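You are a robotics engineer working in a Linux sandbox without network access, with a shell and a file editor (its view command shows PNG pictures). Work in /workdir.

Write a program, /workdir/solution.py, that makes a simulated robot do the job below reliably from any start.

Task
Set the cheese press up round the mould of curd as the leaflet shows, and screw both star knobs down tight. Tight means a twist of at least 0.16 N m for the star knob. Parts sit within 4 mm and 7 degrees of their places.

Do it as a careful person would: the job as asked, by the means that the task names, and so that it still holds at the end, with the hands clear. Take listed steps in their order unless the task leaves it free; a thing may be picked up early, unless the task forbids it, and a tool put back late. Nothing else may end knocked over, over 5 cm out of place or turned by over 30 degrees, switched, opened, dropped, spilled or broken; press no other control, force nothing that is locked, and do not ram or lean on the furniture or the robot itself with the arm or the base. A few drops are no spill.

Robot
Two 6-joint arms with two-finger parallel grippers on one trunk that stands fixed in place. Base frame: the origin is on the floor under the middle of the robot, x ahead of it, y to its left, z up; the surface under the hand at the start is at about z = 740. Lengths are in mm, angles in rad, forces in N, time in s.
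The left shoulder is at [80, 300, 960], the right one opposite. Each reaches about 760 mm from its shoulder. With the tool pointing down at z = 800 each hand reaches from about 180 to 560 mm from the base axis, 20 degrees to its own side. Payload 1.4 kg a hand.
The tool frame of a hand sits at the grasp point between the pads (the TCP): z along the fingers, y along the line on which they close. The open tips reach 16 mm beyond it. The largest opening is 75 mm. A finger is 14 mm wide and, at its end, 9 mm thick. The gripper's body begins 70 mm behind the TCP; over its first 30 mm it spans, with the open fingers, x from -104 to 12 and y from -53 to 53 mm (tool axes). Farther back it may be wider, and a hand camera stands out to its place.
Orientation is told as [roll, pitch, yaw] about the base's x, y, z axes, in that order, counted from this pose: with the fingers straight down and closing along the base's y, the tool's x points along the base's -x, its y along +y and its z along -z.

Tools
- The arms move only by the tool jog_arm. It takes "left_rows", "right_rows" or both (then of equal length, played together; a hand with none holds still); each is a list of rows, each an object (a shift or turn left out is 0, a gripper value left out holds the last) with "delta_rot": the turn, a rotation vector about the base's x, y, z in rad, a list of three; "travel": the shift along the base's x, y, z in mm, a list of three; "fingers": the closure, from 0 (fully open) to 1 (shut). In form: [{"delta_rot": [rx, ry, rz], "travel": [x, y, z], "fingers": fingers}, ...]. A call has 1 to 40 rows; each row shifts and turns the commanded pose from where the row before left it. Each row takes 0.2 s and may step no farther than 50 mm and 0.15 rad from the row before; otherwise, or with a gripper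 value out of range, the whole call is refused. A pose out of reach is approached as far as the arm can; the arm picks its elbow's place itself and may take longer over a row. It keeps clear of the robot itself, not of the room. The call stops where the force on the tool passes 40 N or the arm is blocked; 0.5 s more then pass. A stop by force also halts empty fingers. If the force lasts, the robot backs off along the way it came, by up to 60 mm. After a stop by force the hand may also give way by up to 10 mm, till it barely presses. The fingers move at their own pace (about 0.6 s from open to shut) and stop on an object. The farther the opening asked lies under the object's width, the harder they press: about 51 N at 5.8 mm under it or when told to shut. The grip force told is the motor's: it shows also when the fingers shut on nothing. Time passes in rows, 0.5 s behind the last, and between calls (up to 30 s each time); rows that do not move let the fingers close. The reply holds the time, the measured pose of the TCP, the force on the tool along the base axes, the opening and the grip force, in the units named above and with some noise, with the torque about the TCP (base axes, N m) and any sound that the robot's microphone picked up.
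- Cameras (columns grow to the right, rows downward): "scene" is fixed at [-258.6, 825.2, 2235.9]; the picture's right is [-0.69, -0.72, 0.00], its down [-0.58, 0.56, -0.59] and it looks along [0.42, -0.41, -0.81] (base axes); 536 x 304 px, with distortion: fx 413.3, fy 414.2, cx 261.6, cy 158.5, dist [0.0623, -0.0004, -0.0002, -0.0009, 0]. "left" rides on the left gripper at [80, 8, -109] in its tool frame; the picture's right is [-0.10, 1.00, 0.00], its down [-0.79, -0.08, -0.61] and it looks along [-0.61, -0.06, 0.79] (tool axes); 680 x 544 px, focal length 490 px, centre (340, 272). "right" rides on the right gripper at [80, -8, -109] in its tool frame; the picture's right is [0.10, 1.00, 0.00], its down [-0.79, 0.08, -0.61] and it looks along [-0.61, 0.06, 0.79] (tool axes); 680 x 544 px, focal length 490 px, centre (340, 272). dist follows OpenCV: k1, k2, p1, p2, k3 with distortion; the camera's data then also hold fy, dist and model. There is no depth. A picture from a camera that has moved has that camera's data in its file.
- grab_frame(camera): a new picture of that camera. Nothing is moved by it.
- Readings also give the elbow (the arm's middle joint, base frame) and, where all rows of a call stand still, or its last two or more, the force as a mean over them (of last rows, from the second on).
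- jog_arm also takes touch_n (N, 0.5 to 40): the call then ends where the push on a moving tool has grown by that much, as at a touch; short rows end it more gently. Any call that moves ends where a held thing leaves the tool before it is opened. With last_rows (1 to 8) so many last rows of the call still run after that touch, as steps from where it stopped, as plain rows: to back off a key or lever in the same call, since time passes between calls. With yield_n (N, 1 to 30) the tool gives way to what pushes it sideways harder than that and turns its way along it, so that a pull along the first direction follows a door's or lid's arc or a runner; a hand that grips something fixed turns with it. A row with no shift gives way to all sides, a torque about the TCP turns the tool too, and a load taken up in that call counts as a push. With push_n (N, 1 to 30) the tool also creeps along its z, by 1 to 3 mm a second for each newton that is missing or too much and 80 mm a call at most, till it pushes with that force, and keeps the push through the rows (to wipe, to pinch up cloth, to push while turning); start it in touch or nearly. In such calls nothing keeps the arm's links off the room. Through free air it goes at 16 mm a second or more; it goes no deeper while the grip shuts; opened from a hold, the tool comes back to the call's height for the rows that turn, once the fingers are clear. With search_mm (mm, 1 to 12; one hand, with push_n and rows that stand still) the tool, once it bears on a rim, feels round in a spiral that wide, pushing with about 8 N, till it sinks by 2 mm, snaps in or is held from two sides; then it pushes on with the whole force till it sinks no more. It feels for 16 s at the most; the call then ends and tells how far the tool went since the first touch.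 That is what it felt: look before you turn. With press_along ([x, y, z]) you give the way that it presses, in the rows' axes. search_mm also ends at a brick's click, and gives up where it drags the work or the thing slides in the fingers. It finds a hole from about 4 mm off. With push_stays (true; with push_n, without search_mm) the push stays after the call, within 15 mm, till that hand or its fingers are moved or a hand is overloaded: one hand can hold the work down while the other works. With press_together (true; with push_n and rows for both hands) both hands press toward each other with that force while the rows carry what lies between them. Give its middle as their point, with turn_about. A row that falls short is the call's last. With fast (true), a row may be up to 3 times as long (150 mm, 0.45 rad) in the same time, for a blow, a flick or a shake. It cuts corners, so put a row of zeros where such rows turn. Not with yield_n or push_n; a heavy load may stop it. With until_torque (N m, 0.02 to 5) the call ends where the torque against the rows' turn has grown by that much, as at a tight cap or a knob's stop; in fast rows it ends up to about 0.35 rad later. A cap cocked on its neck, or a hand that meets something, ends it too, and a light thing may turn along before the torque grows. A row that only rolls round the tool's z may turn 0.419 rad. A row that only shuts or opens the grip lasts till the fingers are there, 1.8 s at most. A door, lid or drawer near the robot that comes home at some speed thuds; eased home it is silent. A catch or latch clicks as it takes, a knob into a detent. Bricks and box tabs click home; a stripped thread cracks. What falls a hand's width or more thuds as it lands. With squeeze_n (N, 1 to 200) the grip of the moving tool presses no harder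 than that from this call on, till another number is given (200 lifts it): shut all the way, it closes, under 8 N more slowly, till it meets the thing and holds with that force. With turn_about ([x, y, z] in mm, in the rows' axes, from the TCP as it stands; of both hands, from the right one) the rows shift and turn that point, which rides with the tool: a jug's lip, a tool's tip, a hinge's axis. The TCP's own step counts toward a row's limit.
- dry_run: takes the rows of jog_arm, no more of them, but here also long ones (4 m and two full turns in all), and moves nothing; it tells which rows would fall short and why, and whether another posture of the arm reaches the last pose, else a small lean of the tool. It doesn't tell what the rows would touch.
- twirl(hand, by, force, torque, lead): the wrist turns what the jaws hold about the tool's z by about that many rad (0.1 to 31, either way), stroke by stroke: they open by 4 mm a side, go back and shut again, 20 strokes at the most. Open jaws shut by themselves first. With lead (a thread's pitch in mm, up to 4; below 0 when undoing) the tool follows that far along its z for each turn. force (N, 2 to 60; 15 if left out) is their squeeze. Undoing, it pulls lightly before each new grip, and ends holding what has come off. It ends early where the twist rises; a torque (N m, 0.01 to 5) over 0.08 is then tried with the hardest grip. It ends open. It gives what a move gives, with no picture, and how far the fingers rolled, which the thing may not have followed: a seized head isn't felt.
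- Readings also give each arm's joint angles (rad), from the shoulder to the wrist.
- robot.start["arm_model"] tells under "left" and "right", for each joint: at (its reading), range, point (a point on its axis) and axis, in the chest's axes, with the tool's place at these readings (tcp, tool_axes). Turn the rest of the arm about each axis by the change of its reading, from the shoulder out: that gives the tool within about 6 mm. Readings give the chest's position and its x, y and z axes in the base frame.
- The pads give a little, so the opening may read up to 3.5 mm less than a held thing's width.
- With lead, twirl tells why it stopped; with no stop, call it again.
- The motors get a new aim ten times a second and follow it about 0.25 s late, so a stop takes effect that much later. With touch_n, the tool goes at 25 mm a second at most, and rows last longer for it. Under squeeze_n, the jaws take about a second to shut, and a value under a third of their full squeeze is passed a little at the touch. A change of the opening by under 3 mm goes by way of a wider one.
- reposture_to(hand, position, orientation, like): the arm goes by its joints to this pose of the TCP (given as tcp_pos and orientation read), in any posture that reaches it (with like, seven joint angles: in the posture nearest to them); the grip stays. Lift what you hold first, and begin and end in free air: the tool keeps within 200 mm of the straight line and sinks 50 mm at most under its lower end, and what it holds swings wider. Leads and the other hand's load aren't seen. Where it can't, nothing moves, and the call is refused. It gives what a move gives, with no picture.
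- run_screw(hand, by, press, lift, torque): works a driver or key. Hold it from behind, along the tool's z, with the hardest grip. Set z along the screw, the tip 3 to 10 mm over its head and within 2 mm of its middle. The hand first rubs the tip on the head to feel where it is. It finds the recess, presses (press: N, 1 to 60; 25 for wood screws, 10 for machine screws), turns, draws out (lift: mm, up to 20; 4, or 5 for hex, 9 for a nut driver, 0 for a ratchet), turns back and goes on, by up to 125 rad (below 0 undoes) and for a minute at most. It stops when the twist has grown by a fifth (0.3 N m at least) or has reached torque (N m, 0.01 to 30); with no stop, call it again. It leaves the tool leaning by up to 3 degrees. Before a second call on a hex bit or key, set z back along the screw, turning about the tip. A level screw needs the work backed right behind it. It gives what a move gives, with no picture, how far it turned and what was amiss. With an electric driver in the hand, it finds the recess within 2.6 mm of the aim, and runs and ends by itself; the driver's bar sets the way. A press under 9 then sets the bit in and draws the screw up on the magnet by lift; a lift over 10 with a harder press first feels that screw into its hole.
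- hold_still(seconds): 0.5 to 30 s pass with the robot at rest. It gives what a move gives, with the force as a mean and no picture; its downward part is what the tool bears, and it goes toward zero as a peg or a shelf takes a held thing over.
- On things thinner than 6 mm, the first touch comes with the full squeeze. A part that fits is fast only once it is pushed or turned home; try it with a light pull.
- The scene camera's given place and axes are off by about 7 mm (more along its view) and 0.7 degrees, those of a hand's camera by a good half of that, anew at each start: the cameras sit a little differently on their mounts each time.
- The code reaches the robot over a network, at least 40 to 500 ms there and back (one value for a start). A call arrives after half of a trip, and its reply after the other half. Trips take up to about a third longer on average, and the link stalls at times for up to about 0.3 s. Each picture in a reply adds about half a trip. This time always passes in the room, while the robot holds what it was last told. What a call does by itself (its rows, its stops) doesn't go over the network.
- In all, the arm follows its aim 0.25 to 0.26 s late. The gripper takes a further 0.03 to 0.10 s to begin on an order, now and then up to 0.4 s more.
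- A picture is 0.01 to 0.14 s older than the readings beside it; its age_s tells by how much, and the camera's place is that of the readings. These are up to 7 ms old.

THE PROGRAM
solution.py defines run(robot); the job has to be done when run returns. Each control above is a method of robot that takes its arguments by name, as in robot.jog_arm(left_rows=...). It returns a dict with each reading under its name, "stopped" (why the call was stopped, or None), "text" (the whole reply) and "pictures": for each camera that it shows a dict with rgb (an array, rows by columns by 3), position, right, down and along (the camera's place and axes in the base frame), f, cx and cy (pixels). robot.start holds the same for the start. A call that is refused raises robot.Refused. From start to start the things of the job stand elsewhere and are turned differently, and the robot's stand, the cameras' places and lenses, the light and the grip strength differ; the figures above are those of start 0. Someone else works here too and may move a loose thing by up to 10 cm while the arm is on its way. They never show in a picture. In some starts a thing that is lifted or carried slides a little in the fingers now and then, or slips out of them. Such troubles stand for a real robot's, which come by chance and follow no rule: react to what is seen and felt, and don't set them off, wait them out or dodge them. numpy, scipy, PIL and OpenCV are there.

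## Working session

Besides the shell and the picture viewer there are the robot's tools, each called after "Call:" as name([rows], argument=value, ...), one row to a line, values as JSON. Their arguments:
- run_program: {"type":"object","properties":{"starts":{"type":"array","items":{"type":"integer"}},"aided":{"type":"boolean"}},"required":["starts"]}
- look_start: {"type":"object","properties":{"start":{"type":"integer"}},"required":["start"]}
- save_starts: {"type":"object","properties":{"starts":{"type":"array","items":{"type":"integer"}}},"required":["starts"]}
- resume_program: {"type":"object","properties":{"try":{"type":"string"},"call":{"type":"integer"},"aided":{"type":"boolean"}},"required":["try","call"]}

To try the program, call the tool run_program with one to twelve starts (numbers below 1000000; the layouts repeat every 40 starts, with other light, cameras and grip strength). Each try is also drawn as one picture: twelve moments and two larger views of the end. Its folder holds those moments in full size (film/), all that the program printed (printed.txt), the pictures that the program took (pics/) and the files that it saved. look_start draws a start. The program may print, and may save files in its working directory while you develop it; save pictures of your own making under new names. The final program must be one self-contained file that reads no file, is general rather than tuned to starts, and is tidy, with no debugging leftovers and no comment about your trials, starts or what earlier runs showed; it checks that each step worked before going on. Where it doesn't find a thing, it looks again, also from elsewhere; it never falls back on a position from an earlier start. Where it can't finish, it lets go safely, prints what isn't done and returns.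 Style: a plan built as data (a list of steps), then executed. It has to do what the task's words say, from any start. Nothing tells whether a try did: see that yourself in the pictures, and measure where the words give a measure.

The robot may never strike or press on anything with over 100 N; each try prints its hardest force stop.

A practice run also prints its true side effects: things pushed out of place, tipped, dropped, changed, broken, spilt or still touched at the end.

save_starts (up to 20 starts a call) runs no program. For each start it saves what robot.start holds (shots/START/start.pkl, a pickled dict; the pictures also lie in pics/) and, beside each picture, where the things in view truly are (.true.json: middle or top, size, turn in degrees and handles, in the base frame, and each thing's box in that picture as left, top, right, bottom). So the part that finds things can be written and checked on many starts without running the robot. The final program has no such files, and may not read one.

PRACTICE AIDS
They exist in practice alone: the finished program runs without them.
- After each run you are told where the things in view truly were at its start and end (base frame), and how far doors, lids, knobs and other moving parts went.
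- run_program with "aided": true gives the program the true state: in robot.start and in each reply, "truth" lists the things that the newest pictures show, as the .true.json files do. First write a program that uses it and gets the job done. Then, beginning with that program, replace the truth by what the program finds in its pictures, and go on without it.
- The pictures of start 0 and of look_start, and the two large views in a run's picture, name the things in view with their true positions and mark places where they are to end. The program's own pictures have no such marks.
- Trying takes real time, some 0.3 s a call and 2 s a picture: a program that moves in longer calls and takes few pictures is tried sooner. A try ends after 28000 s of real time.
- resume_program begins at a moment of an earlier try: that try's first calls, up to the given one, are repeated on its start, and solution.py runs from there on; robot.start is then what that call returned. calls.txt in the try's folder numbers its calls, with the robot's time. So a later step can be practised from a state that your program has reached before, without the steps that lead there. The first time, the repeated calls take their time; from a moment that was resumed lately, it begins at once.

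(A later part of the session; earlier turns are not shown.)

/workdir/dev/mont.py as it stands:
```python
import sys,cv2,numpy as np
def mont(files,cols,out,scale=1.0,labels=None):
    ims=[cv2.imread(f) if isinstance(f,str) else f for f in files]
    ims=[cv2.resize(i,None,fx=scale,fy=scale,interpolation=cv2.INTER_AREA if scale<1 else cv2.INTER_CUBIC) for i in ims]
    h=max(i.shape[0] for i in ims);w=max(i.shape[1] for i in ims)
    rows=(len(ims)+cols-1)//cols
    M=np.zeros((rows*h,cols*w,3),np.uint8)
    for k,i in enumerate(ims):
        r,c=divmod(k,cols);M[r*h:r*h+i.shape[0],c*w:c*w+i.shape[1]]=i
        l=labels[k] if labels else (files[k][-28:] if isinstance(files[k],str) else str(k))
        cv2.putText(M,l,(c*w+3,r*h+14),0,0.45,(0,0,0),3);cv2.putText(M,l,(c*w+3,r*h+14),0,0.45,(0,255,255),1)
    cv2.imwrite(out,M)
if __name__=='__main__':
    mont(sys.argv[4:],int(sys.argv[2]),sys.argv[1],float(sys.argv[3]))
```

Call:
run_program(starts=[80,83,86,89,92,95])

```text
start 80: the program ran to its end; ended at 1616 s after 837 calls; force stops 0; side effects: none; picture: runs/017_start80/film.png
truly, at the start (base frame, mm): whey tray middle [490.0, 323.0, 751.0], turned 111.0 degrees; curd mould middle [718.0, 278.0, 779.0], turned -130.0 degrees; press follower middle [665.0, 431.0, 763.0], turned 3.0 degrees; pusher block middle [404.0, 453.0, 761.0], turned -157.0 degrees; pressure bar middle [434.0, 109.0, 749.0], turned -95.0 degrees; press spring middle [410.0, -29.0, 756.0], turned -148.0 degrees; brass collar middle [480.0, -186.0, 748.0], turned 23.0 degrees; press spring middle [419.0, -253.0, 756.0], turned -88.0 degrees; brass collar middle [500.0, -123.0, 748.0], turned -106.0 degrees; star knob middle [476.0, -267.0, 754.0], turned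 58.0 degrees; star knob middle [417.0, -150.0, 754.0], turned -136.0 degrees; cream spout middle [427.0, -470.0, 757.0], turned 100.0 degrees; linen tray middle [388.0, 752.0, 758.0], turned -90.0 degrees; skim milk spout middle [263.0, -525.0, 757.0], turned 82.0 degrees; tap plug middle [493.0, -605.0, 799.0], turned 90.0 degrees; separator leaflet middle [697.0, -580.0, 873.0], turned -90.0 degrees
truly, at the end (base frame, mm): whey tray middle [554.0, 94.0, 773.0], turned 24.0 degrees; curd mould middle [554.0, 93.0, 806.0], turned -118.0 degrees; press follower middle [555.0, 94.0, 842.0], turned -28.0 degrees; pusher block middle [556.0, 94.0, 852.0], turned 152.0 degrees; pressure bar middle [553.0, 95.0, 882.0], turned -90.0 degrees; brass collar middle [554.0, 7.0, 931.0], turned 33.0 degrees; press spring middle [553.0, 5.0, 907.0], turned -58.0 degrees; brass collar middle [553.0, 182.0, 931.0], turned -66.0 degrees; star knob middle [553.0, 7.0, 954.0], turned -94.0 degrees; star knob middle [553.0, 183.0, 954.0], turned 46.0 degrees; cream spout middle [427.0, -470.0, 757.0], turned 100.0 degrees; skim milk spout middle [263.0, -525.0, 757.0], turned 82.0 degrees; tap plug middle [493.0, -605.0, 799.0], turned 90.0 degrees; tap block middle [493.0, -605.0, 754.0], turned 90.0 degrees; separator leaflet middle [697.0, -580.0, 873.0], turned -90.0 degrees; linen tray middle [388.0, 752.0, 758.0], turned -90.0 degrees
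While trying to fit the whey tray: the whey tray is not where it was.
While trying to fit the bar: the bar does not go in.
While trying to fit the bar: the bar does not go in.
While trying to fit the bar: the bar does not go in.
While trying to fit the bar: the bar does not go in.
While trying to fit the bar: the bar does not go in.
calls 837 cpu 370 troubles 6

start 83: the program ran to its end; ended at 2316 s after 1216 calls; force stops 0; side effects: none; picture: runs/017_start83/film.png
truly, at the start (base frame, mm): whey tray middle [360.0, 318.0, 751.0], turned 87.0 degrees; curd mould middle [632.0, 252.0, 779.0], turned -158.0 degrees; press follower middle [537.0, 367.0, 763.0], turned 92.0 degrees; pusher block middle [411.0, 464.0, 761.0], turned 133.0 degrees; pressure bar middle [319.0, 80.0, 749.0], turned -97.0 degrees; press spring middle [363.0, -82.0, 756.0], turned -127.0 degrees; brass collar middle [470.0, -54.0, 748.0], turned 179.0 degrees; press spring middle [289.0, -145.0, 756.0], turned 93.0 degrees; brass collar middle [338.0, -168.0, 748.0], turned -173.0 degrees; star knob middle [396.0, -231.0, 754.0], turned -91.0 degrees; star knob middle [465.0, -225.0, 754.0], turned -27.0 degrees; cream spout middle [327.0, -470.0, 757.0], turned 100.0 degrees; tap plug middle [393.0, -605.0, 799.0], turned 90.0 degrees; tap block middle [393.0, -605.0, 754.0], turned 90.0 degrees; separator leaflet middle [597.0, -580.0, 873.0], turned -90.0 degrees; press leaflet middle [644.0, -55.0, 873.0], turned -90.0 degrees
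truly, at the end (base frame, mm): whey tray middle [453.0, 96.0, 773.0], turned 24.0 degrees; curd mould middle [453.0, 96.0, 806.0], turned -98.0 degrees; press follower middle [454.0, 96.0, 842.0], turned 62.0 degrees; pusher block middle [454.0, 97.0, 852.0], turned 73.0 degrees; pressure bar middle [453.0, 94.0, 882.0], turned -90.0 degrees; press spring middle [454.0, 184.0, 907.0], turned -91.0 degrees; brass collar middle [453.0, 182.0, 931.0], turned 120.0 degrees; brass collar middle [453.0, 7.0, 931.0], turned -162.0 degrees; star knob middle [453.0, 183.0, 954.0], turned 109.0 degrees; star knob middle [453.0, 7.0, 963.0], turned -50.0 degrees; cream spout middle [327.0, -470.0, 757.0], turned 100.0 degrees; tap plug middle [393.0, -605.0, 799.0], turned 90.0 degrees; tap block middle [393.0, -605.0, 754.0], turned 90.0 degrees; skim milk spout middle [163.0, -525.0, 757.0], turned 82.0 degrees; separator leaflet middle [597.0, -580.0, 873.0], turned -90.0 degrees; linen tray middle [288.0, 752.0, 758.0], turned -90.0 degrees
While trying to tighten the knob on the left rod: the knob does not come tight.
While trying to tighten the knob on the left rod: the knob does not come tight.
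While trying to tighten the knob on the left rod: the knob does not come tight.
While trying to tighten the knob on the left rod: the knob does not come tight.
While trying to tighten the knob on the left rod: the knob does not come tight.
While trying to tighten the knob on the left rod: the knob does not come tight.
While trying to tighten the knob on the left rod: the knob does not come tight.
While trying to tighten the knob on the left rod: the knob does not come tight.
Giving up: it was not possible to tighten the knob on the left rod. Not done: tighten the knob on the left rod; tighten the knob on the right rod.
calls 1216 cpu 768 troubles 9

start 86: the program ran to its end; ended at 458 s after 194 calls; force stops 0; side effects: none; picture: runs/017_start86/film.png
truly, at the start (base frame, mm): whey tray middle [320.0, 284.0, 751.0], turned 83.0 degrees; curd mould middle [591.0, 201.0, 779.0], turned 55.0 degrees; press follower middle [517.0, 340.0, 763.0], turned -134.0 degrees; pusher block middle [295.0, 405.0, 761.0], turned -135.0 degrees; pressure bar middle [260.0, -25.0, 749.0], turned -88.0 degrees; press spring middle [302.0, -241.0, 756.0], turned 81.0 degrees; brass collar middle [381.0, -118.0, 748.0], turned 157.0 degrees; press spring middle [295.0, -169.0, 756.0], turned -7.0 degrees; brass collar middle [325.0, -93.0, 748.0], turned 121.0 degrees; star knob middle [344.0, -291.0, 754.0], turned 82.0 degrees; star knob middle [424.0, -184.0, 754.0], turned 146.0 degrees; press leaflet middle [587.0, -107.0, 873.0], turned -91.0 degrees; cream spout middle [277.0, -520.0, 757.0], turned 100.0 degrees; separator leaflet middle [547.0, -630.0, 873.0], turned -90.0 degrees; tap block middle [343.0, -655.0, 754.0], turned 90.0 degrees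; skim milk spout middle [113.0, -575.0, 757.0], turned 82.0 degrees
truly, at the end (base frame, mm): whey tray middle [332.0, 274.0, 751.0], turned 109.0 degrees; curd mould middle [591.0, 201.0, 779.0], turned 55.0 degrees; press follower middle [517.0, 340.0, 763.0], turned -134.0 degrees; pusher block middle [295.0, 405.0, 761.0], turned -135.0 degrees; pressure bar middle [260.0, -25.0, 749.0], turned -88.0 degrees; press spring middle [302.0, -241.0, 756.0], turned 81.0 degrees; brass collar middle [381.0, -118.0, 748.0], turned 157.0 degrees; press spring middle [295.0, -169.0, 756.0], turned -7.0 degrees; star knob middle [344.0, -291.0, 754.0], turned 82.0 degrees; star knob middle [424.0, -184.0, 754.0], turned 146.0 degrees; cream spout middle [277.0, -520.0, 757.0], turned 100.0 degrees; tap plug middle [343.0, -655.0, 799.0], turned 90.0 degrees; separator leaflet middle [547.0, -630.0, 873.0], turned -90.0 degrees; tap block middle [343.0, -655.0, 754.0], turned 90.0 degrees; linen tray middle [238.0, 702.0, 758.0], turned -90.0 degrees; press leaflet middle [587.0, -107.0, 873.0], turned -91.0 degrees
While trying to fit the whey tray: the left hand has no clear way.
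While trying to fit the whey tray: the left hand has no clear way.
While trying to fit the whey tray: the left hand has no clear way.
While trying to fit the whey tray: the left hand has no clear way.
While trying to fit the whey tray: the left hand has no clear way.
While trying to fit the whey tray: the left hand has no clear way.
While trying to fit the whey tray: the left hand has no clear way.
While trying to fit the whey tray: the left hand has no clear way.
Giving up: it was not possible to fit the whey tray. Not done: fit the whey tray; fit the mould; fit the follower; fit the pusher block; fit the bar; fit the spring on the left rod; fit the spring on the right rod; fit the collar on the left rod; fit the collar on the right rod; fit the star knob on the left rod; fit the star knob on the right rod; tighten the knob on the left rod; tighten the knob on the right rod.
calls 194 cpu 190 troubles 9

start 89: the program ran to its end; ended at 965 s after 454 calls; force stops 0; side effects: none; picture: runs/017_start89/film.png
truly, at the start (base frame, mm): whey tray middle [400.0, 103.0, 751.0], turned 86.0 degrees; curd mould middle [603.0, 41.0, 779.0], turned 91.0 degrees; press follower middle [527.0, 151.0, 763.0], turned -90.0 degrees; pusher block middle [529.0, 249.0, 761.0], turned -6.0 degrees; pressure bar middle [364.0, -105.0, 749.0], turned -93.0 degrees; press spring middle [342.0, -458.0, 756.0], turned 83.0 degrees; brass collar middle [482.0, -277.0, 748.0], turned -18.0 degrees; press spring middle [334.0, -329.0, 756.0], turned 125.0 degrees; brass collar middle [369.0, -388.0, 748.0], turned 104.0 degrees; star knob middle [461.0, -372.0, 754.0], turned -168.0 degrees; star knob middle [461.0, -464.0, 754.0], turned 32.0 degrees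; linen tray middle [338.0, 552.0, 758.0], turned -90.0 degrees; press leaflet middle [697.0, -277.0, 873.0], turned -90.0 degrees
truly, at the end (base frame, mm): whey tray middle [505.0, -105.0, 773.0], turned 89.0 degrees; curd mould middle [506.0, -105.0, 806.0], turned 96.0 degrees; press follower middle [507.0, -105.0, 842.0], turned -111.0 degrees; pusher block middle [507.0, -105.0, 852.0], turned -36.0 degrees; pressure bar middle [503.0, -104.0, 882.0], turned -90.0 degrees; press spring middle [502.0, -192.0, 907.0], turned 122.0 degrees; brass collar middle [503.0, -18.0, 931.0], turned 12.0 degrees; press spring middle [502.0, -18.0, 907.0], turned -151.0 degrees; brass collar middle [503.0, -193.0, 931.0], turned 133.0 degrees; star knob middle [503.0, -17.0, 954.0], turned 46.0 degrees; star knob middle [503.0, -193.0, 954.0], turned -109.0 degrees; linen tray middle [338.0, 552.0, 758.0], turned -90.0 degrees; press leaflet middle [697.0, -277.0, 873.0], turned -90.0 degrees
calls 454 cpu 221 troubles 0

start 92: the program ran to its end; ended at 1223 s after 618 calls; force stops 0; side effects: none; picture: runs/017_start92/film.png
truly, at the start (base frame, mm): whey tray middle [468.0, 289.0, 751.0], turned 175.0 degrees; curd mould middle [693.0, 243.0, 779.0], turned -54.0 degrees; press follower middle [638.0, 383.0, 763.0], turned -91.0 degrees; pusher block middle [454.0, 440.0, 761.0], turned 32.0 degrees; pressure bar middle [397.0, 26.0, 749.0], turned -97.0 degrees; press spring middle [459.0, -255.0, 756.0], turned -138.0 degrees; brass collar middle [505.0, -164.0, 748.0], turned -26.0 degrees; press spring middle [409.0, -198.0, 756.0], turned 54.0 degrees; brass collar middle [465.0, 43.0, 748.0], turned 46.0 degrees; star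 knob middle [564.0, -116.0, 754.0], turned -84.0 degrees; star knob middle [528.0, -258.0, 754.0], turned -120.0 degrees; cream spout middle [427.0, -520.0, 757.0], turned 100.0 degrees; skim milk spout middle [263.0, -575.0, 757.0], turned 82.0 degrees; tap plug middle [493.0, -655.0, 799.0], turned 90.0 degrees; press leaflet middle [744.0, -105.0, 873.0], turned -90.0 degrees; linen tray middle [388.0, 702.0, 758.0], turned -90.0 degrees
truly, at the end (base frame, mm): whey tray middle [553.0, 45.0, 773.0], turned 95.0 degrees; curd mould middle [553.0, 45.0, 806.0], turned -115.0 degrees; press follower middle [553.0, 44.0, 842.0], turned -131.0 degrees; pusher block middle [554.0, 44.0, 852.0], turned -49.0 degrees; pressure bar middle [553.0, 45.0, 882.0], turned -90.0 degrees; press spring middle [552.0, -43.0, 907.0], turned -124.0 degrees; brass collar middle [552.0, -43.0, 931.0], turned -9.0 degrees; press spring middle [552.0, 133.0, 907.0], turned 89.0 degrees; brass collar middle [553.0, 133.0, 931.0], turned 27.0 degrees; star knob middle [553.0, 133.0, 954.0], turned 40.0 degrees; star knob middle [553.0, -43.0, 954.0], turned 82.0 degrees; cream spout middle [427.0, -520.0, 757.0], turned 100.0 degrees; skim milk spout middle [263.0, -575.0, 757.0], turned 82.0 degrees; tap plug middle [493.0, -655.0, 799.0], turned 90.0 degrees; tap block middle [493.0, -655.0, 754.0], turned 90.0 degrees; linen tray middle [388.0, 702.0, 758.0], turned -90.0 degrees
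While trying to fit the mould: the mould is not where it was.
While trying to fit the collar on the right rod: the collar slipped out of the right hand.
While trying to fit the star knob on the left rod: the right hand has no room to turn the knob.
While trying to fit the star knob on the left rod: the right hand has no room to turn the knob.
While trying to fit the star knob on the left rod: the right hand has no room to turn the knob.
While trying to fit the star knob on the left rod: the right hand has no room to turn the knob.
While trying to fit the star knob on the left rod: the right hand has no room to turn the knob.
While trying to fit the star knob on the left rod: the right hand has no room to turn the knob.
calls 618 cpu 292 troubles 8

start 95: the program ran to its end; ended at 1074 s after 475 calls; force stops 0; side effects: none; picture: runs/017_start95/film.png
truly, at the start (base frame, mm): whey tray middle [371.0, 122.0, 751.0], turned -11.0 degrees; curd mould middle [523.0, 155.0, 779.0], turned -121.0 degrees; press follower middle [710.0, 99.0, 763.0], turned 18.0 degrees; pusher block middle [429.0, 268.0, 761.0], turned 79.0 degrees; pressure bar middle [392.0, -145.0, 749.0], turned 80.0 degrees; press spring middle [524.0, -466.0, 756.0], turned -137.0 degrees; brass collar middle [316.0, -99.0, 748.0], turned 62.0 degrees; press spring middle [542.0, -281.0, 756.0], turned 173.0 degrees; brass collar middle [376.0, -478.0, 748.0], turned 72.0 degrees; star knob middle [430.0, -391.0, 754.0], turned -135.0 degrees; star knob middle [400.0, -302.0, 754.0], turned 105.0 degrees; linen tray middle [338.0, 552.0, 758.0], turned -90.0 degrees; press leaflet middle [694.0, -255.0, 873.0], turned -90.0 degrees; cream spout middle [377.0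, -670.0, 757.0], turned 100.0 degrees
truly, at the end (base frame, mm): whey tray middle [504.0, -105.0, 773.0], turned 6.0 degrees; curd mould middle [504.0, -104.0, 806.0], turned -174.0 degrees; press follower middle [503.0, -104.0, 842.0], turned 8.0 degrees; pusher block middle [503.0, -104.0, 852.0], turned 35.0 degrees; pressure bar middle [504.0, -105.0, 882.0], turned -90.0 degrees; press spring middle [502.0, -192.0, 907.0], turned -105.0 degrees; brass collar middle [503.0, -17.0, 931.0], turned 82.0 degrees; press spring middle [502.0, -16.0, 907.0], turned -156.0 degrees; brass collar middle [503.0, -194.0, 931.0], turned 113.0 degrees; star knob middle [503.0, -193.0, 954.0], turned 77.0 degrees; star knob middle [503.0, -17.0, 954.0], turned -37.0 degrees; linen tray middle [338.0, 552.0, 758.0], turned -90.0 degrees; cream spout middle [377.0, -670.0, 757.0], turned 100.0 degrees; press leaflet middle [694.0, -255.0, 873.0], turned -90.0 degrees
While trying to fit the mould: the mould is not where it was.
calls 475 cpu 228 troubles 1
```

```bash
cd /workdir; awk '/STATE 4/,/STATE 5/' runs/017_start80/lines.txt | cut -c1-200 | head -75; echo ...;  awk '/STATE 4/,/STATE 5/' runs/017_start80/lines.txt | cut -c1-200 | grep -E "plan|lined|press|lower|TROUBLE" | tail -32
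```

```text
[151] STATE 4
[152]   mv l 1 [380. 126. 947.] err [-0.   2.1 -0.3] [0.3 0.  0.2] F [0.3, 0.2, 0.5] w 61.5  
[153]   open l 75 -> 74.5 0.0 
[154]  scan 3s bar(434,107)~3 knob(415,-151)~4 spri(409,-30)~3
[154] plan bar [433.8 107.4 740.9] y84.9 l0.0 right tilt 35 cost 1.3 yaw 85>30 [552.8  93.8 873. ] y30.0 l0.0 30s
[155]   mv l 1 [ 330.  390. 1010.] err [-1.2 -0.5 -0. ] [0.2 0.1 0.1] F [-1.1, -1.5, -2.1] w 74.5  
[156]   mv r 1 [426.  19. 801.] err [ 2.  -1.7  1.4] [-0.2  0.1 -0.1] F [-1.1, -1.3, 0.9] w 74.7  
[157]   open r 60 -> 60.0 0.0 
[158]  match bar [434.8 110.7 740. ] y85.0 l0.0 shift [ 1.   3.3 -0.9] sc 0.85 fill 0.83 n200
[159]   mv r 2 [430.  51. 759.] err [0.2 0.8 0.7] [-0.   0.2  0.3] F [-1.6, -0.6, 1.3] w 60.0  
[160]  match bar [435.2 111.1 740.2] y85.1 l0.0 shift [0.4 0.4 0.2] sc 0.81 fill 0.80 n198
[161]   open r 0 -> 35.4 50.8 
[162]   mv r 1 [430.  52. 787.] err [ -5.8  -4.1 -12.9] [-1.2  1.4 -0.1] F [-0.3, -0.1, -1.4] w 35.4  
[163]  load shift [ 0.2 -0.4 -0.3] turn [0.1 0.  0.1] sc 0.82 fill 0.75 n200 
[164]   mv r 2 [502.  64. 908.] err [0.9 3.9 5.7] [-1.2 -0.9  0.1] F [-0.4, 0.1, -1.6] w 35.4  
[165]  load shift [ 0. -0. -0.] turn [-0. -0.  0.] sc 0.83 fill 0.83 n200 
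[166]   mv r 1 [502.  64. 900.] err [ 0.4 -1.1 -5.8] [-0.6  0.4 -0.1] F [2.4, 2.9, 0.0] w 35.4  
[167]   mv r 1 [502.  64. 887.] err [1.4 1.7 5.9] [ 0.4 -0.5  0.2] F [9.2, 8.1, 1.0] w 35.4  
[168]  press [1.4 1.7 5.9] then [1.2 0.6 9.1]
[169]   open r 46 -> 45.9 0.1 
[170]   mv r 1 [481.  53. 940.] err [2.3 0.7 1.1] [ 0.3 -0.2 -0.2] F [1.2, 0.7, -0.5] w 45.9  
[170] plan bar [554.1  94.5 873. ] y30.0 l0.0 right tilt 76 cost 2.8 yaw 30>90 direct 4s
[171]   mv r 1 [458.  39. 900.] err [-0.5  0.   5.9] [ 0.3  0.  -0.2] F [1.0, 0.6, 1.2] w 45.9  
[172]   open r 60 -> 60.1 0.0 
[173]  match bar [554.9  96.  872.6] y29.6 l0.0 shift [ 0.9  1.5 -0.4] sc 0.84 fill 0.68 n47
[174]   mv r 2 [501.  65. 887.] err [-2.4  0.2 -0.6] [ 0.1 -0.2 -0.1] F [-1.4, -0.8, 0.8] w 60.1  
[175]  match bar [555.5  94.7 872.8] y29.9 l0.0 shift [ 0.6 -1.3  0.2] sc 0.76 fill 0.66 n48
[176]   mv r 1 [502.  64. 888.] err [1.1 0.2 0.1] [-0.1 -0.2 -0.1] F [-0.9, -0.3, 0.0] w 60.1  
[177]   open r 0 -> 36.0 51.2 
[178]   mv r 1 [503.  64. 979.] err [ -4.4  -4.5 -20.5] [-2.   2.4  0.1] F [-2.2, -0.8, -4.1] w 36.0  
[179]  load shift [-0.8  0.1  0.4] turn [-0.2 -0.5 -0.1] sc 0.89 fill 0.87 n96 
[180]   mv r 2 [552.  33. 979.] err [ 2.4  3.9 10.1] [ 1.9  1.8 -0.9] F [-2.2, 0.1, -1.4] w 36.0  
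[181]   mv r 1 [552.  33. 979.] err [ 0.6 -0.1  2. ] [ 0.4 -0.   0.3] F [-0.8, 0.1, 0.7] w 36.0  
[182]  load shift [-0.  0.  0.] turn [ 0.  -0.  -0.1] sc 0.88 fill 0.86 n83 
[182]  assembly [ 2.1 -0.  -0. ] 0.39 n22
[183]   mv r 1 [554.  31. 976.] err [-0.3  0.5  1.8] [ 0.  -0.1  0.1] F [-0.7, 0.3, -0.6] w 36.0  
[184]  load shift [-0. -0.  0.] turn [ 0. -0. -0.] sc 0.88 fill 0.85 n80 
[184]  assembly [ 2.3  0.1 -0. ] 0.41 n24
[184] lined bar (0, 0) [-0.4  0.3 10.8] tilt 76 head 89
[185]   mv r 1 [555.  31. 953.] err [0.5 1.3 9. ] [ 0.8 -1.3  0.5] F [0.9, -0.3, 1.6] w 36.0  
[186]  press [0.5 1.3 9. ] then [-0.3  1.1  9.4]
[187]  load shift [-0.1 -0.  -0. ] turn [ 0.  -0.  -0.1] sc 0.87 fill 0.78 n76 
[187] lower bar FAILED [-0.3  1.1 74.4]
[188]   mv r 1 [554.  32. 979.] err [-0.3 -0.2 -8.1] [-0.3  0.9 -0.1] F [-1.0, -0.3, -1.6] w 36.0  
[189]   mv r 1 [554.  32. 979.] err [ 0.7 -0.3 -2.9] [-0.5  0.5 -0.2] F [7.3, 0.9, -0.8] w 36.0  
[190]   mv r 1 [552.  33. 979.] err [ 1.6 -0.9 -0.1] [-0.1 -0.5 -0.2] F [2.2, -0.2, -1.7] w 36.0  
[191]  load shift [0.1 0.  0. ] turn [-0.  0. -0.] sc 0.88 fill 0.86 n80 
[191]  assembly [ 1.4  0.  -0. ] 0.45 n23
[192]   mv r 1 [554.  28. 976.] err [-1.2  0.8 -1.6] [-0.   0.1 -0.2] F [3.3, -0.2, -1.4] w 36.0  
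[193]  load shift [ 0.1  0.  -0. ] turn [-0.  0. -0.] sc 0.88 fill 0.82 n89 
[193]  assembly [ 2.1  0.1 -0. ] 0.48 n26
[194]   mv r 1 [554.  28. 974.] err [ 0.3 -0.3  5.6] [ 0.1 -0.2  0.1] F [-3.9, -0.5, -1.9] w 36.0  
[195]  load shift [-0.1 -0.  -0. ] turn [ 0.  -0.1  0. ] sc 0.87 fill 0.87 n79 
[195]  assembly [ 2.   0.1 -0. ] 0.37 n41
[195] lined bar (-2.5, 0) [ 0.3 -0.3 13. ] tilt 76 head 89
[196]   mv r 1 [554.  28. 953.] err [ 1.4  0.8 11.7] [ 0.8 -1.5  0.4] F [1.7, 0.5, 1.8] w 36.0  
[197]  press [ 1.4  0.8 11.7] then [ 1.1  0.3 12. ]
[198]  load shift [ 0. -0. -0.] turn [0. 0. 0.] sc 0.86 fill 0.79 n76 
[198] lower bar FAILED [ 1.1  0.3 77. ]
[199]   mv r 1 [555.  29. 979.] err [ 0.1  0.6 -4.2] [-0.2  0.6 -0. ] F [-2.0, -1.3, -1.2] w 36.0  
[200]   mv r 1 [552.  33. 979.] err [ 2.2 -1.6 -3.9] [-0.3  0.3 -0.3] F [3.3, 0.6, -1.2] w 36.0  
[201]  load shift [ 0.  0. -0.] turn [-0. -0. -0.] sc 0.88 fill 0.84 n80 
[201]  assembly [ 0.9 -0.   0. ] 0.38 n26
[202]   mv r 1 [553.  34. 975.] err [-0.9 -0.1  0.1] [ 0.1  0.1 -0.1] F [2.3, 0.5, -0.7] w 36.0  
[203]  load shift [0.  0.1 0. ] turn [-0.  0.  0.] sc 0.89 fill 0.82 n88 
[203]  assembly [ 1.1 -0.  -0. ] 0.39 n26
[203] lined bar (3, 0) [-1.2 -0.1  8.1] tilt 76 head 89
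[204]   mv r 1 [553.  34. 953.] err [-0.4  0.1  9.7] [ 0.1 -0.9  0.2] F [-0.3, -0.6, -0.5] w 36.0  
[205]  press [-0.4  0.1  9.7] then [-1.   0.2 11.8]
[206]  load shift [-0. -0. -0.] turn [ 0. -0. -0.] sc 0.87 fill 0.78 n84 
[206] lower bar FAILED [-1.   0.2 76.8]
[207]   mv r 1 [552.  34. 979.] err [-0.2 -0.2 -7. ] [-0.2  0.7 -0.1] F [0.8, 0.7, -1.8] w 36.0  
[208]   mv r 1 [552.  33. 979.] err [-0.4  1.5  0.8] [ 0.2 -0.2  0.1] F [-9.6, -2.2, -3.0] w 36.0  
[209]  load shift [0. 0. 0.] turn [-0.  0.  0.] sc 0.89 fill 0.85 n88 
[209]  assembly [ 1.2  0.  -0. ] 0.36 n22
...
[424] lower bar FAILED [-1.7  1.8 74.4]
[426] TROUBLE the bar does not go in
[431]  press [1.3 0.5 5.5] then [1.4 0.5 5.9]
[433] plan bar [566.6  96.  872.7] y28.0 l0.0 right tilt 76 cost 2.9 yaw 28>90 direct 2s
[449] lined bar (0, 0) [-0.3  0.6 11.8] tilt 75 head 89
[451]  press [ 0.7  0.2 10. ] then [ 0.1 -0.6 10.6]
[452] lower bar FAILED [ 0.1 -0.6 75.6]
[457] lined bar (-2.5, 0) [-0.7  0.9  7.9] tilt 75 head 89
[459]  press [ 0.6  0.5 11.6] then [-0.1  0.2 13. ]
[460] lower bar FAILED [-0.1  0.2 78. ]
[465] lined bar (3, 0) [-0.1  0.4 12.5] tilt 75 head 89
[467]  press [-0.8  1.4  5.5] then [-0.9  1.6  6.9]
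[468] lower bar FAILED [-0.9  1.6 71.9]
[476] lined bar (0, 3) [-0.7  0.  11.4] tilt 75 head 89
[478]  press [2.3 1.  9.2] then [ 2.3  1.2 10.1]
[479] lower bar FAILED [ 2.3  1.2 75.1]
[488] lined bar (0, -3) [-0.9 -0.8  3.3] tilt 75 head 89
[490]  press [ 2.7  1.6 11.4] then [ 1.3  2.4 12.2]
[491] lower bar FAILED [ 1.3  2.4 77.2]
[492] TROUBLE the bar does not go in
[497]  press [1.2 1.4 5.3] then [1.4 1.3 6. ]
[499] plan bar [569.1  96.7 872.8] y27.3 l0.0 right tilt 76 cost 2.9 yaw 27>90 direct 2s
[513] lined bar (0, 0) [-1.   0.3  9.7] tilt 76 head 89
[515]  press [0.2 0.5 9.3] then [-0.3  0.1 10.6]
[516] lower bar FAILED [-0.3  0.1 75.6]
[523] lined bar (-2.5, 0) [-0.  -0.5  8.3] tilt 76 head 89
[525]  press [ 0.5  0.  11.8] then [-0.6 -1.1 13.9]
[526] lower bar FAILED [-0.6 -1.1 78.9]
[533] lined bar (3, 0) [-0.4  0.2  8.7] tilt 76 head 89
[535]  press [-0.3  0.7  5.3] then [-0.7  1.1  5.4]
[538]  press [0.4 0.8 5.2] then [0.3 0.9 5.8]
[538] lower bar OK [0.  1.6 3.8]
```

```bash
cd /workdir; python dev/ovs.py 500 017_start80:184_assembly,195_assembly,178_load,187_load,532_assembly,536_load 2>&1 | tail -3; ls runs/017_start80/ov | sed -n '40,60p' | tr '\n' ' '; cat dev/ovs.py
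```

```text
4
108_match.png 113_load.png 116_assembly.png 116_load.png 118_assembly.png 118_load.png 120_load.png 125_assembly.png 125_placed.png 128_scan.png 130_match.png 132_match.png 136_load.png 138_assembly.png 138_load.png 140_assembly.png 140_load.png 142_assembly.png 142_load.png 146_load.png 151_assembly.png """ovs.py size run:glob ..."""
import sys,glob,os,cv2;sys.path.insert(0,'/workdir/dev')
from mont import mont
S=int(sys.argv[1]);F=[];N=[]
for a in sys.argv[2:]:
    r,ns=a.split(':');d=sorted(glob.glob(f'/workdir/runs/{r}*'))[-1]
    for n in ns.split(','):
        k,_,t=n.partition('_')
        for f in sorted(glob.glob(f'{d}/ov/{int(k):03d}_{t}*')): F.append(f);N.append(d.split('start')[-1]+' '+os.path.basename(f)[:-4])
I=[cv2.imread(f) for f in F]
I=[cv2.resize(i,None,fx=S/i.shape[1],fy=S/i.shape[1],interpolation=cv2.INTER_AREA if S<i.shape[1] else cv2.INTER_CUBIC) for i in I]
mont(I,min(len(I),1560//S),'/workdir/dev/m1.png',1,N);print(len(F))
```

View /workdir/dev/m1.png

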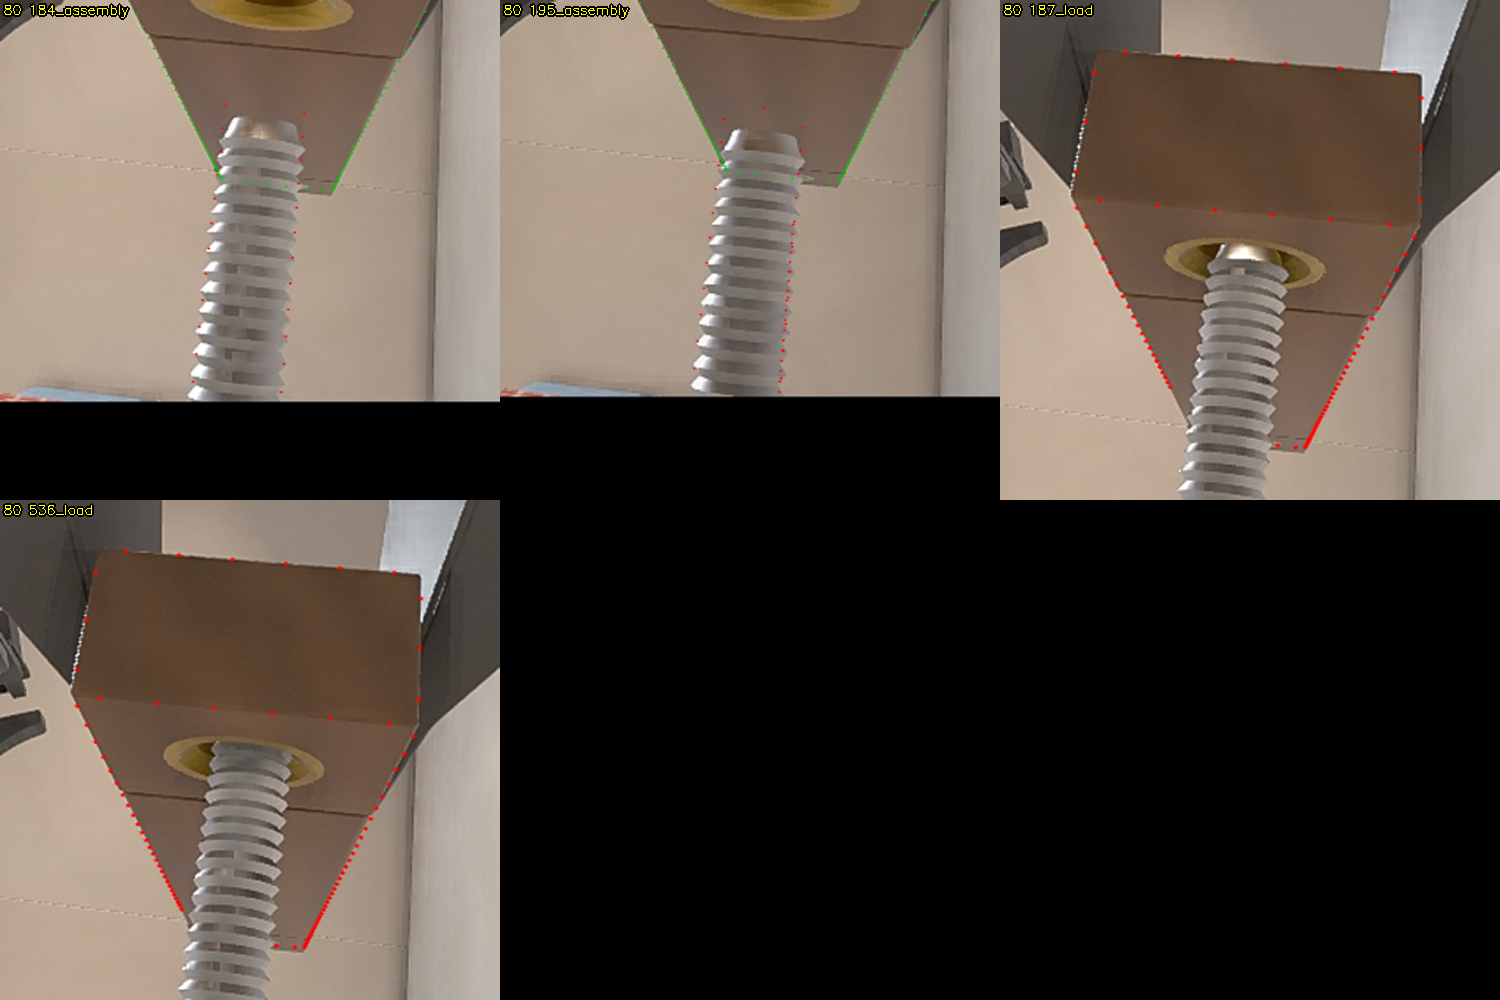

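```bash
cd /workdir; cat dev/rp.py; ls runs/017_start80/film runs/017_start80/pics | head -30; cat dev/lays.py
```

```text
"""offline access to a run: from rp import *; R=Run('008'); R.view(53)"""
from fin import *
from PIL import Image
import os
class Run:
    def __init__(s,d):
        s.d=d if '/' in d else sorted(glob.glob(f'/workdir/runs/{d}*'))[-1];s.L=pickle.load(open(s.d+'/log.pkl','rb'))
        S=[pickle.load(open(f,'rb')) for f in glob.glob(s.d+'/state*.pkl')];g={}
        exec([l for l in open(s.d+'/solution.py') if l.startswith('RESUME=')][0],g);s.n0=0
        if g['RESUME']: S.append(pickle.loads(g['RESUME']));s.n0=S[-1]['n']
        s.S=S=sorted(S,key=lambda x:x['n'])
        own=[i+s.n0 for i,e in enumerate(s.L) if e[0]=='grab_frame'];F=sorted(glob.glob(s.d+'/pics/*.png'),key=lambda f:int(f.split('/')[-1].split('_')[0]))
        s.files=dict(zip(own[::-1],F[::-1]));s.M={};s.grey={}
        if S:
            st=S[0]
            s.press=s.press0=Pose(*st['press'])
            for sd,(q,e,g) in st['hands'].items(): s.M[sd]=ArmModel(sd);s.M[sd].set_errors(np.r_[e,np.zeros(20-len(e))]);s.grey[sd]=g
            if len(e)<20: s.recal()
    def recal(s):
        f=s.d+'/recal.pkl'
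        if not os.path.exists(f):
            S=[]
            for sd in SIDES:
                ns=[n for n in sorted(s.files) if s.L[n][1]['camera']==sd and n<24];k=0
                for n in ns:
                    v=s.view(n);x=sight_press(v,s.press)
                    if x and k<5: S.append(x);k+=1
                S+=[x for x in (sight_fingers(s.view(n)) for n in ns[:3]) if x][:2]
            p,ms=calibrate(list(s.M.values()),S,s.press);pickle.dump((p.p,p.R,{sd:m.errors for sd,m in s.M.items()}),open(f,'wb'))
        p,R,E=pickle.load(open(f,'rb'));s.press=Pose(p,R)
        for sd in SIDES: s.M[sd].set_errors(E[sd])
    def room(s,n):
        st=[x for x in s.S if x['n']<=n][-1];r=Room();r.press=s.press
        r.fixtures=[STAND,Body(PRESS,r.press),Body(NEIGHBOURS,r.press),Body(LEAFLET,Pose(*st['leaf']))]
        r.things=[Thing([p for p in PARTS if p.name==nm][0],s.press@s.press0.inverse()@Pose(*p),d,f) for nm,p,d,f in st['things']];return r
    def reply(s,n): return next(e[2] for e in s.L[n-s.n0::-1] if 'left_tcp_pos' in e[2])
    def joints(s,n,sd): return joints_for(sd,reading(s.reply(n),sd))
    def view(s,n):
        e=s.L[n-s.n0];sd=e[1]['camera'];r=s.reply(n);pic=dict(e[2]['pictures'][sd],rgb=np.array(Image.open(s.files[n]).convert('RGB')))
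        v=View(pic,s.M[sd],s.joints(n,sd),r[sd+'_gripper_width'],s.grey[sd]);v.rgb=pic['rgb'];return v
def ps(p): return f"{p.p.round(1)} y{heading(p.R[:,0])/DEG:.1f} l{lean(p.R)/DEG:.1f}"
runs/017_start80/film:
00_0s.png
01_39s.png
02_108s.png
03_163s.png
04_237s.png
05_388s.png
06_532s.png
07_815s.png
08_955s.png
09_1122s.png
10_1393s.png
11_1616s.png

runs/017_start80/pics:
000_left.json
000_left.png
000_right.json
000_right.png
000_scene.json
000_scene.png
006_left.json
006_left.png
009_left.json
009_left.png
011_left.json
011_left.png
014_left.json
014_left.png
016_left.json
import json
KIND=dict(tray=TRAY,mould=MOULD,follower=FOLLOWER,block=BLOCK,bar=BAR,spring=SPRING,collar=COLLAR,knob=KNOB)
def layout(k):
    T={}
    for f in glob.glob(f'/workdir/shots/{k}/**/*.true.json',recursive=True):
        d=json.load(open(f));d=d if isinstance(d,list) else d.get('things',d)
        for t in d: T[(t['name'],tuple(t['centre']))]=t
    N={t['name']:t for t in T.values()}
    for n,o in (('cream spout',(-127,-565)),('linen tray',(-166,657)),('separator leaflet',(143,-675))):
        if n in N: c=np.array(N[n]['centre'][:2])-o
    room=Room();room.press=upright(*c);lf=N.get('press leaflet',dict(centre=c+[190,-150],yaw=-90))
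    room.fixtures=[STAND,Body(PRESS,room.press),Body(NEIGHBOURS,room.press),Body(LEAFLET,upright(*lf['centre'][:2],yaw=(lf['yaw']+90)*DEG)@upright(-96.5,0,0)@LEAFLET_LEAN)]
    room.things=[Thing(KIND[t['name'].split()[-1]],upright(*t['centre'][:2],yaw=t['yaw']*DEG)) for t in T.values() if t['name'].split()[-1] in KIND and t['name'] not in('linen tray','tap block')]
    return room
```

```bash
cd /workdir; awk '/STATE 4/,/STATE 5/' runs/017_start80/lines.txt | cut -c1-180 | grep -E "plan| match" | head -20; awk '/TROUBLE the bar does/{c++} c==1' runs/017_start80/lines.txt | cut -c1-180 | head -22; echo; echo ==== 83; awk '/STATE 11/,0' runs/017_start83/lines.txt | cut -c1-200 | sed -n '1,75p' | grep -v "back"
```

```text
[154] plan bar [433.8 107.4 740.9] y84.9 l0.0 right tilt 35 cost 1.3 yaw 85>30 [552.8  93.8 873. ] y30.0 l0.0 30s
[158]  match bar [434.8 110.7 740. ] y85.0 l0.0 shift [ 1.   3.3 -0.9] sc 0.85 fill 0.83 n200
[160]  match bar [435.2 111.1 740.2] y85.1 l0.0 shift [0.4 0.4 0.2] sc 0.81 fill 0.80 n198
[170] plan bar [554.1  94.5 873. ] y30.0 l0.0 right tilt 76 cost 2.8 yaw 30>90 direct 4s
[173]  match bar [554.9  96.  872.6] y29.6 l0.0 shift [ 0.9  1.5 -0.4] sc 0.84 fill 0.68 n47
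[175]  match bar [555.5  94.7 872.8] y29.9 l0.0 shift [ 0.6 -1.3  0.2] sc 0.76 fill 0.66 n48
[237] plan bar [557.5  94.7 872.8] y29.7 l0.0 right tilt 76 cost 2.8 yaw 30>90 direct 2s
[240]  match bar [557.5  95.8 873. ] y29.0 l0.0 shift [-0.   1.1  0.2] sc 0.78 fill 0.68 n46
[242]  match bar [558.6  94.6 873.3] y29.2 l0.0 shift [ 1.1 -1.2  0.3] sc 0.69 fill 0.65 n46
[297] plan bar [559.6  96.5 873.3] y29.3 l0.0 right tilt 76 cost 2.8 yaw 29>90 direct 2s
[300]  match bar [560.8  96.5 873.1] y28.5 l0.0 shift [ 1.2 -0.1 -0.2] sc 0.78 fill 0.67 n46
[302]  match bar [560.9  95.  872.5] y28.8 l0.0 shift [ 0.1 -1.5 -0.6] sc 0.72 fill 0.67 n46
[366] plan bar [563.8  97.5 872.5] y28.6 l0.0 right tilt 76 cost 2.9 yaw 29>90 direct 2s
[369]  match bar [564.5  96.6 872.8] y27.9 l0.0 shift [ 0.8 -0.9  0.3] sc 0.91 fill 0.67 n44
[371]  match bar [565.1  95.2 872.7] y28.0 l0.0 shift [ 0.6 -1.4 -0.1] sc 0.73 fill 0.66 n45
[433] plan bar [566.6  96.  872.7] y28.0 l0.0 right tilt 76 cost 2.9 yaw 28>90 direct 2s
[436]  match bar [566.9  96.8 873. ] y27.2 l0.0 shift [0.3 0.8 0.3] sc 0.95 fill 0.66 n43
[438]  match bar [567.5  95.4 872.8] y27.5 l0.0 shift [ 0.6 -1.3 -0.2] sc 0.69 fill 0.65 n44
[499] plan bar [569.1  96.7 872.8] y27.3 l0.0 right tilt 76 cost 2.9 yaw 27>90 direct 2s
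[502]  match bar [569.8  97.5 873. ] y26.9 l0.0 shift [0.8 0.9 0.2] sc 0.94 fill 0.66 n43
[229] TROUBLE the bar does not go in
[230]   mv r 3 [503.  64. 903.] err [-2.5 -3.1  2.1] [-2.9  0.4  0.6] F [0.4, -0.1, -0.5] w 36.0  
[231]  load shift [0.4 0.2 0.2] turn [-0.1  0.3 -0. ] sc 0.90 fill 0.83 n96 
[232]   mv r 1 [502.  64. 895.] err [-0.2  1.3  0.5] [ 0.3 -0.4 -0. ] F [-0.4, -0.9, 2.5] w 36.0  
[233]   mv r 1 [502.  64. 882.] err [1.5 0.1 5.3] [ 0.4 -0.6 -0.2] F [-1.0, 0.0, -0.2] w 36.0  
[234]  press [1.5 0.1 5.3] then [1.8 0.1 5.6]
[235]   open r 46 -> 45.6 0.1 
[236]   mv r 1 [463.  41. 903.] err [3.9 2.3 5.5] [ 0.4 -0.6  0.3] F [1.5, 0.3, -1.0] w 45.6  
[237]   mv r 1 [463.  41. 903.] err [-0.9 -0.6 -0.2] [ 0.2  0.  -0.1] F [1.5, 0.7, 0.0] w 45.6  
[237] plan bar [557.5  94.7 872.8] y29.7 l0.0 right tilt 76 cost 2.8 yaw 30>90 direct 2s
[238]   mv r 1 [461.  40. 900.] err [ 0.2 -0.1  2.1] [ 0.3 -0.4 -0.2] F [1.6, 0.1, -0.3] w 45.6  
[239]   open r 60 -> 59.7 0.0 
[240]  match bar [557.5  95.8 873. ] y29.0 l0.0 shift [-0.   1.1  0.2] sc 0.78 fill 0.68 n46
[241]   mv r 2 [503.  66. 888.] err [-1.7 -0.   2. ] [0.1 0.1 0.3] F [-1.6, -1.3, 1.5] w 59.7  
[242]  match bar [558.6  94.6 873.3] y29.2 l0.0 shift [ 1.1 -1.2  0.3] sc 0.69 fill 0.65 n46
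[243]   mv r 1 [504.  64. 888.] err [ 0.1  0.5 -0.5] [-0.1  0.1 -0.4] F [-2.1, -1.8, 1.1] w 59.7  
[244]   open r 0 -> 35.9 50.6 
[245]   mv r 1 [505.  65. 979.] err [ -3.5  -3.5 -20. ] [-1.9  2.3  0.2] F [1.0, -0.6, -2.6] w 35.9  
[246]  load shift [-0.2  0.4 -0.3] turn [-0.  -0.4 -0. ] sc 0.79 fill 0.85 n96 
[247]   mv r 2 [552.  33. 979.] err [ 2.1  3.  11.4] [ 1.7  1.7 -0.5] F [-1.2, -1.3, -0.9] w 35.9  
[248]   mv r 1 [552.  33. 979.] err [-0.1 -0.4 -2.9] [0.1 0.3 0.3] F [-2.0, -0.3, -2.4] w 35.9  
[249]  load shift [ 0.3  0.  -0.5] turn [ 0.1 -0.2  0.1] sc 0.90 fill 0.82 n91 

==== 83
[330] STATE 11
[331]   mv r 2 [ 330. -390. 1010.] err [-1.8  0.3  1. ] [ 0.2 -0.2 -0.6] F [-0.5, -0.4, -0.9] w 56.2  
[332]   mv l 2 [452. 187. 990.] err [0.6 0.4 1.8] [-0.3 -0.2  0.2] F [-0.1, 0.4, 0.1] w 56.1  
[333]  assembly [ 0.5 -1.5 -0.1] 0.86 n77
[333] placed star knob was [ -0.6  89.8 210.9] y11.3 l0.2 seen [ -1.5  87.6 211. ] y8.7 l0.3 sc 0.72 fill 0.89 n91
[334]   mv l 1 [451. 183. 970.] err [-1.2  0.5 -0.6] [0.  0.  0.2] F [2.9, -2.1, 1.5] w 56.1  
[335]   sweep l turn 17 err [ 0.8  0.7 -2.2] yaw -74/-75 F [0.4, -0.5, 0.5] T [-0.22, 0.49, 0.0] w 40.6 
[337]   sweep l turn 17 err [ 0.9  0.4 -1.4] yaw -74/-75 F [0.6, -0.7, 0.1] T [-0.24, 0.36, -0.02] w 40.5 
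[339]   sweep l turn 17 err [ 1.2  0.5 -1.4] yaw -74/-75 F [0.6, -0.8, -2.1] T [-0.21, 0.36, -0.01] w 40.3 
[341]  assembly [-0.1 -2.6 -0.3] 0.81 n131
[341] placed star knob was [ -1.5  87.6 208.9] y8.7 l0.0 seen [ -1.7  87.4 208.7] y8.2 l0.4 sc 0.83 fill 0.78 n93
[342]   mv l 1 [450. 182. 967.] err [-0.2  0.8  0.8] [-0.1 -0.   0. ] F [-2.9, 3.9, -1.6] w 56.3  
[343]   sweep l turn 17 err [ 1.3  2.1 -0.9] yaw -74/-75 F [-1.0, 0.5, -1.0] T [-0.24, -0.02, 0.03] w 40.3 
[345]   sweep l turn 17 err [ 1.3  2.6 -0.4] yaw -74/-75 F [1.4, -0.5, 0.0] T [-0.03, 0.11, 0.13] w 39.7 
[347]   sweep l turn 17 err [1.5 3.  0.2] yaw -74/-75 F [-2.4, -0.7, 0.2] T [0.02, 0.08, 0.04] w 40.3 
[349]  assembly [-0.1 -2.9 -0.2] 0.79 n136
[349] placed star knob was [ -1.7  87.4 206.6] y8.2 l0.0 seen [ -1.7  87.4 206.8] y8.2 l0.3 sc 0.81 fill 0.85 n93
[350]   sweep l turn 17 err [0.9 2.3 0.1] yaw -74/-75 F [0.2, -1.7, -0.3] T [-0.25, 0.4, -0.02] w 39.9 
[352]   mv l 1 [450. 182. 965.] err [0.5 1.1 0.1] [0.1 0.1 0.1] F [-1.1, 1.8, -0.3] w 56.3  
[353]   sweep l turn 17 err [ 1.4  1.5 -0.7] yaw -74/-75 F [-0.6, 0.9, 0.8] T [-0.21, 0.19, -0.04] w 40.2 
[355]   sweep l turn 17 err [ 1.3  2.8 -0.4] yaw -74/-75 F [-6.1, -0.2, -2.1] T [-0.02, -0.11, 0.09] w 40.1 
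[357]  assembly [ 0.3 -2.7 -0.3] 0.74 n143
[357] placed star knob was [ -1.7  87.4 204.7] y8.2 l0.0 seen [ -1.7  87.4 204.7] y7.6 l0.5 sc 0.82 fill 0.86 n92
[358]   sweep l turn 17 err [ 0.5  2.5 -0.3] yaw -73/-75 F [-1.0, 0.5, -0.8] T [-0.23, 0.06, 0.0] w 39.9 
[360]   mv l 1 [451. 182. 963.] err [0.1 0.  1.3] [0.1 0.  0.2] F [-0.5, 0.8, 0.3] w 56.2  
[361]   sweep l turn 17 err [ 0.6  2.7 -1.5] yaw -74/-75 F [-0.9, 0.6, 0.1] T [-0.27, 0.2, 0.0] w 40.4 
[363]   sweep l turn 17 err [ 0.4  3.4 -0.2] yaw -74/-75 F [-3.2, -0.1, -1.1] T [0.09, 0.22, 0.08] w 39.8 
[365]  assembly [ 0.2 -2.3 -0.3] 0.75 n142
[365] placed star knob was [ -1.7  87.4 202.6] y7.6 l0.0 seen [ -1.6  86.6 202.9] y19.4 l0.4 sc 0.84 fill 0.91 n91
[366]   sweep l turn 17 err [ 0.8  3.2 -0.5] yaw -74/-75 F [-1.3, -0.1, 0.2] T [-0.11, -0.07, 0.05] w 40.3 
[368]   sweep l turn 17 err [0.  3.7 2. ] yaw 15/-75 F [-0.2, 0.0, 0.3] T [0.01, -0.06, -0.01] w 40.3 stopped in row 6 (left hand): the torque grew by the amount asked; the
[370]  assembly [-0.1 -2.9  0. ] 0.72 n147
[370] placed star knob was [ -1.6  86.6 202.2] y19.4 l0.0 seen [ -2.5  86.5 202. ] y47.6 l0.5 sc 0.85 fill 0.91 n89
[371]   sweep l turn 17 err [1.3 2.9 0.2] yaw 44/-75 F [-6.8, 3.8, 0.4] T [-0.07, -0.31, 0.03] w 40.0 stopped in row 3 (left hand): the torque grew by the amount asked; the
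[373]  assembly [ 0.1 -2.8 -0.2] 0.73 n147
[373] placed star knob was [ -2.5  86.5 202. ] y47.6 l0.0 seen [ -2.4  86.4 202.1] y47.1 l0.5 sc 0.90 fill 0.90 n89
[374]   sweep l turn 17 err [-0.   0.9  0.4] yaw 42/-75 F [1.1, 1.1, 0.7] T [0.0, -0.02, -0.17] w 40.6 stopped in row 3 (left hand): the torque grew by the amount asked; the
[376]  assembly [-0.1 -2.7 -0.1] 0.73 n160
[376] placed star knob was [ -2.4  86.4 202.1] y47.1 l0.0 seen [ -1.6  86.8 202. ] y46.4 l0.5 sc 0.80 fill 0.86 n89
[377]   mv l 1 [450. 181. 961.] err [-0.  -0.5 -0.2] [-0.1  0.1  0.3] F [-4.8, 5.0, -2.3] w 55.6  
[378]   sweep l turn 17 err [-0.2  1.9  0.1] yaw 40/-75 F [-1.7, 0.4, -0.6] T [0.04, -0.14, -0.05] w 40.3 stopped in row 4 (left hand): the torque grew by the amount asked; the
[380]  assembly [-0.1 -2.9 -0.1] 0.73 n159
[380] placed star knob was [ -1.6  86.8 202. ] y46.4 l0.0 seen [ -2.3  86.4 202. ] y45.5 l0.4 sc 0.88 fill 0.90 n89
[381]   sweep l turn 17 err [1.2 2.8 0.6] yaw 44/-75 F [-2.0, 3.0, 0.3] T [-0.05, -0.19, -0.1] w 40.3 stopped in row 4 (left hand): the torque grew by the amount asked; the
[383]  assembly [-0.  -2.8  0. ] 0.75 n154
[383] placed star knob was [ -2.3  86.4 202. ] y45.5 l0.0 seen [ -2.4  86.2 202. ] y45.5 l0.5 sc 0.84 fill 0.90 n89
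[384]   sweep l turn 17 err [ 0.6  2.3 -0. ] yaw 42/-75 F [-1.0, 2.9, -1.5] T [-0.08, -0.19, -0.09] w 40.5 stopped in row 4 (left hand): the torque grew by the amount asked; the
[386]  assembly [ 0.1 -2.8 -0.3] 0.74 n150
[386] placed star knob was [ -2.4  86.2 202. ] y45.5 l0.0 seen [ -1.6  86.8 202. ] y46.1 l0.5 sc 0.82 fill 0.90 n89
[387]   mv l 1 [451. 181. 961.] err [-0.6 -0.5  0.8] [0.1 0.2 0.2] F [-0.9, 1.4, -1.3] w 55.7  
[388]   sweep l turn 17 err [0.7 2.4 0.6] yaw 40/-75 F [-1.5, 3.9, -2.9] T [-0.03, -0.12, -0.21] w 40.8 stopped in row 4 (left hand): the torque grew by the amount asked; the
[390]  assembly [-0.2 -2.8  0.1] 0.71 n162
[390] placed star knob was [ -1.6  86.8 202. ] y46.1 l0.0 seen [ -1.1  87.1 201.9] y47.2 l0.5 sc 0.81 fill 0.87 n89
[391]   sweep l turn 17 err [-1.   1.4 -0. ] yaw 38/-75 F [-2.0, 2.4, -1.3] T [0.05, -0.19, -0.15] w 40.8 stopped in row 4 (left hand): the torque grew by the amount asked; the
```

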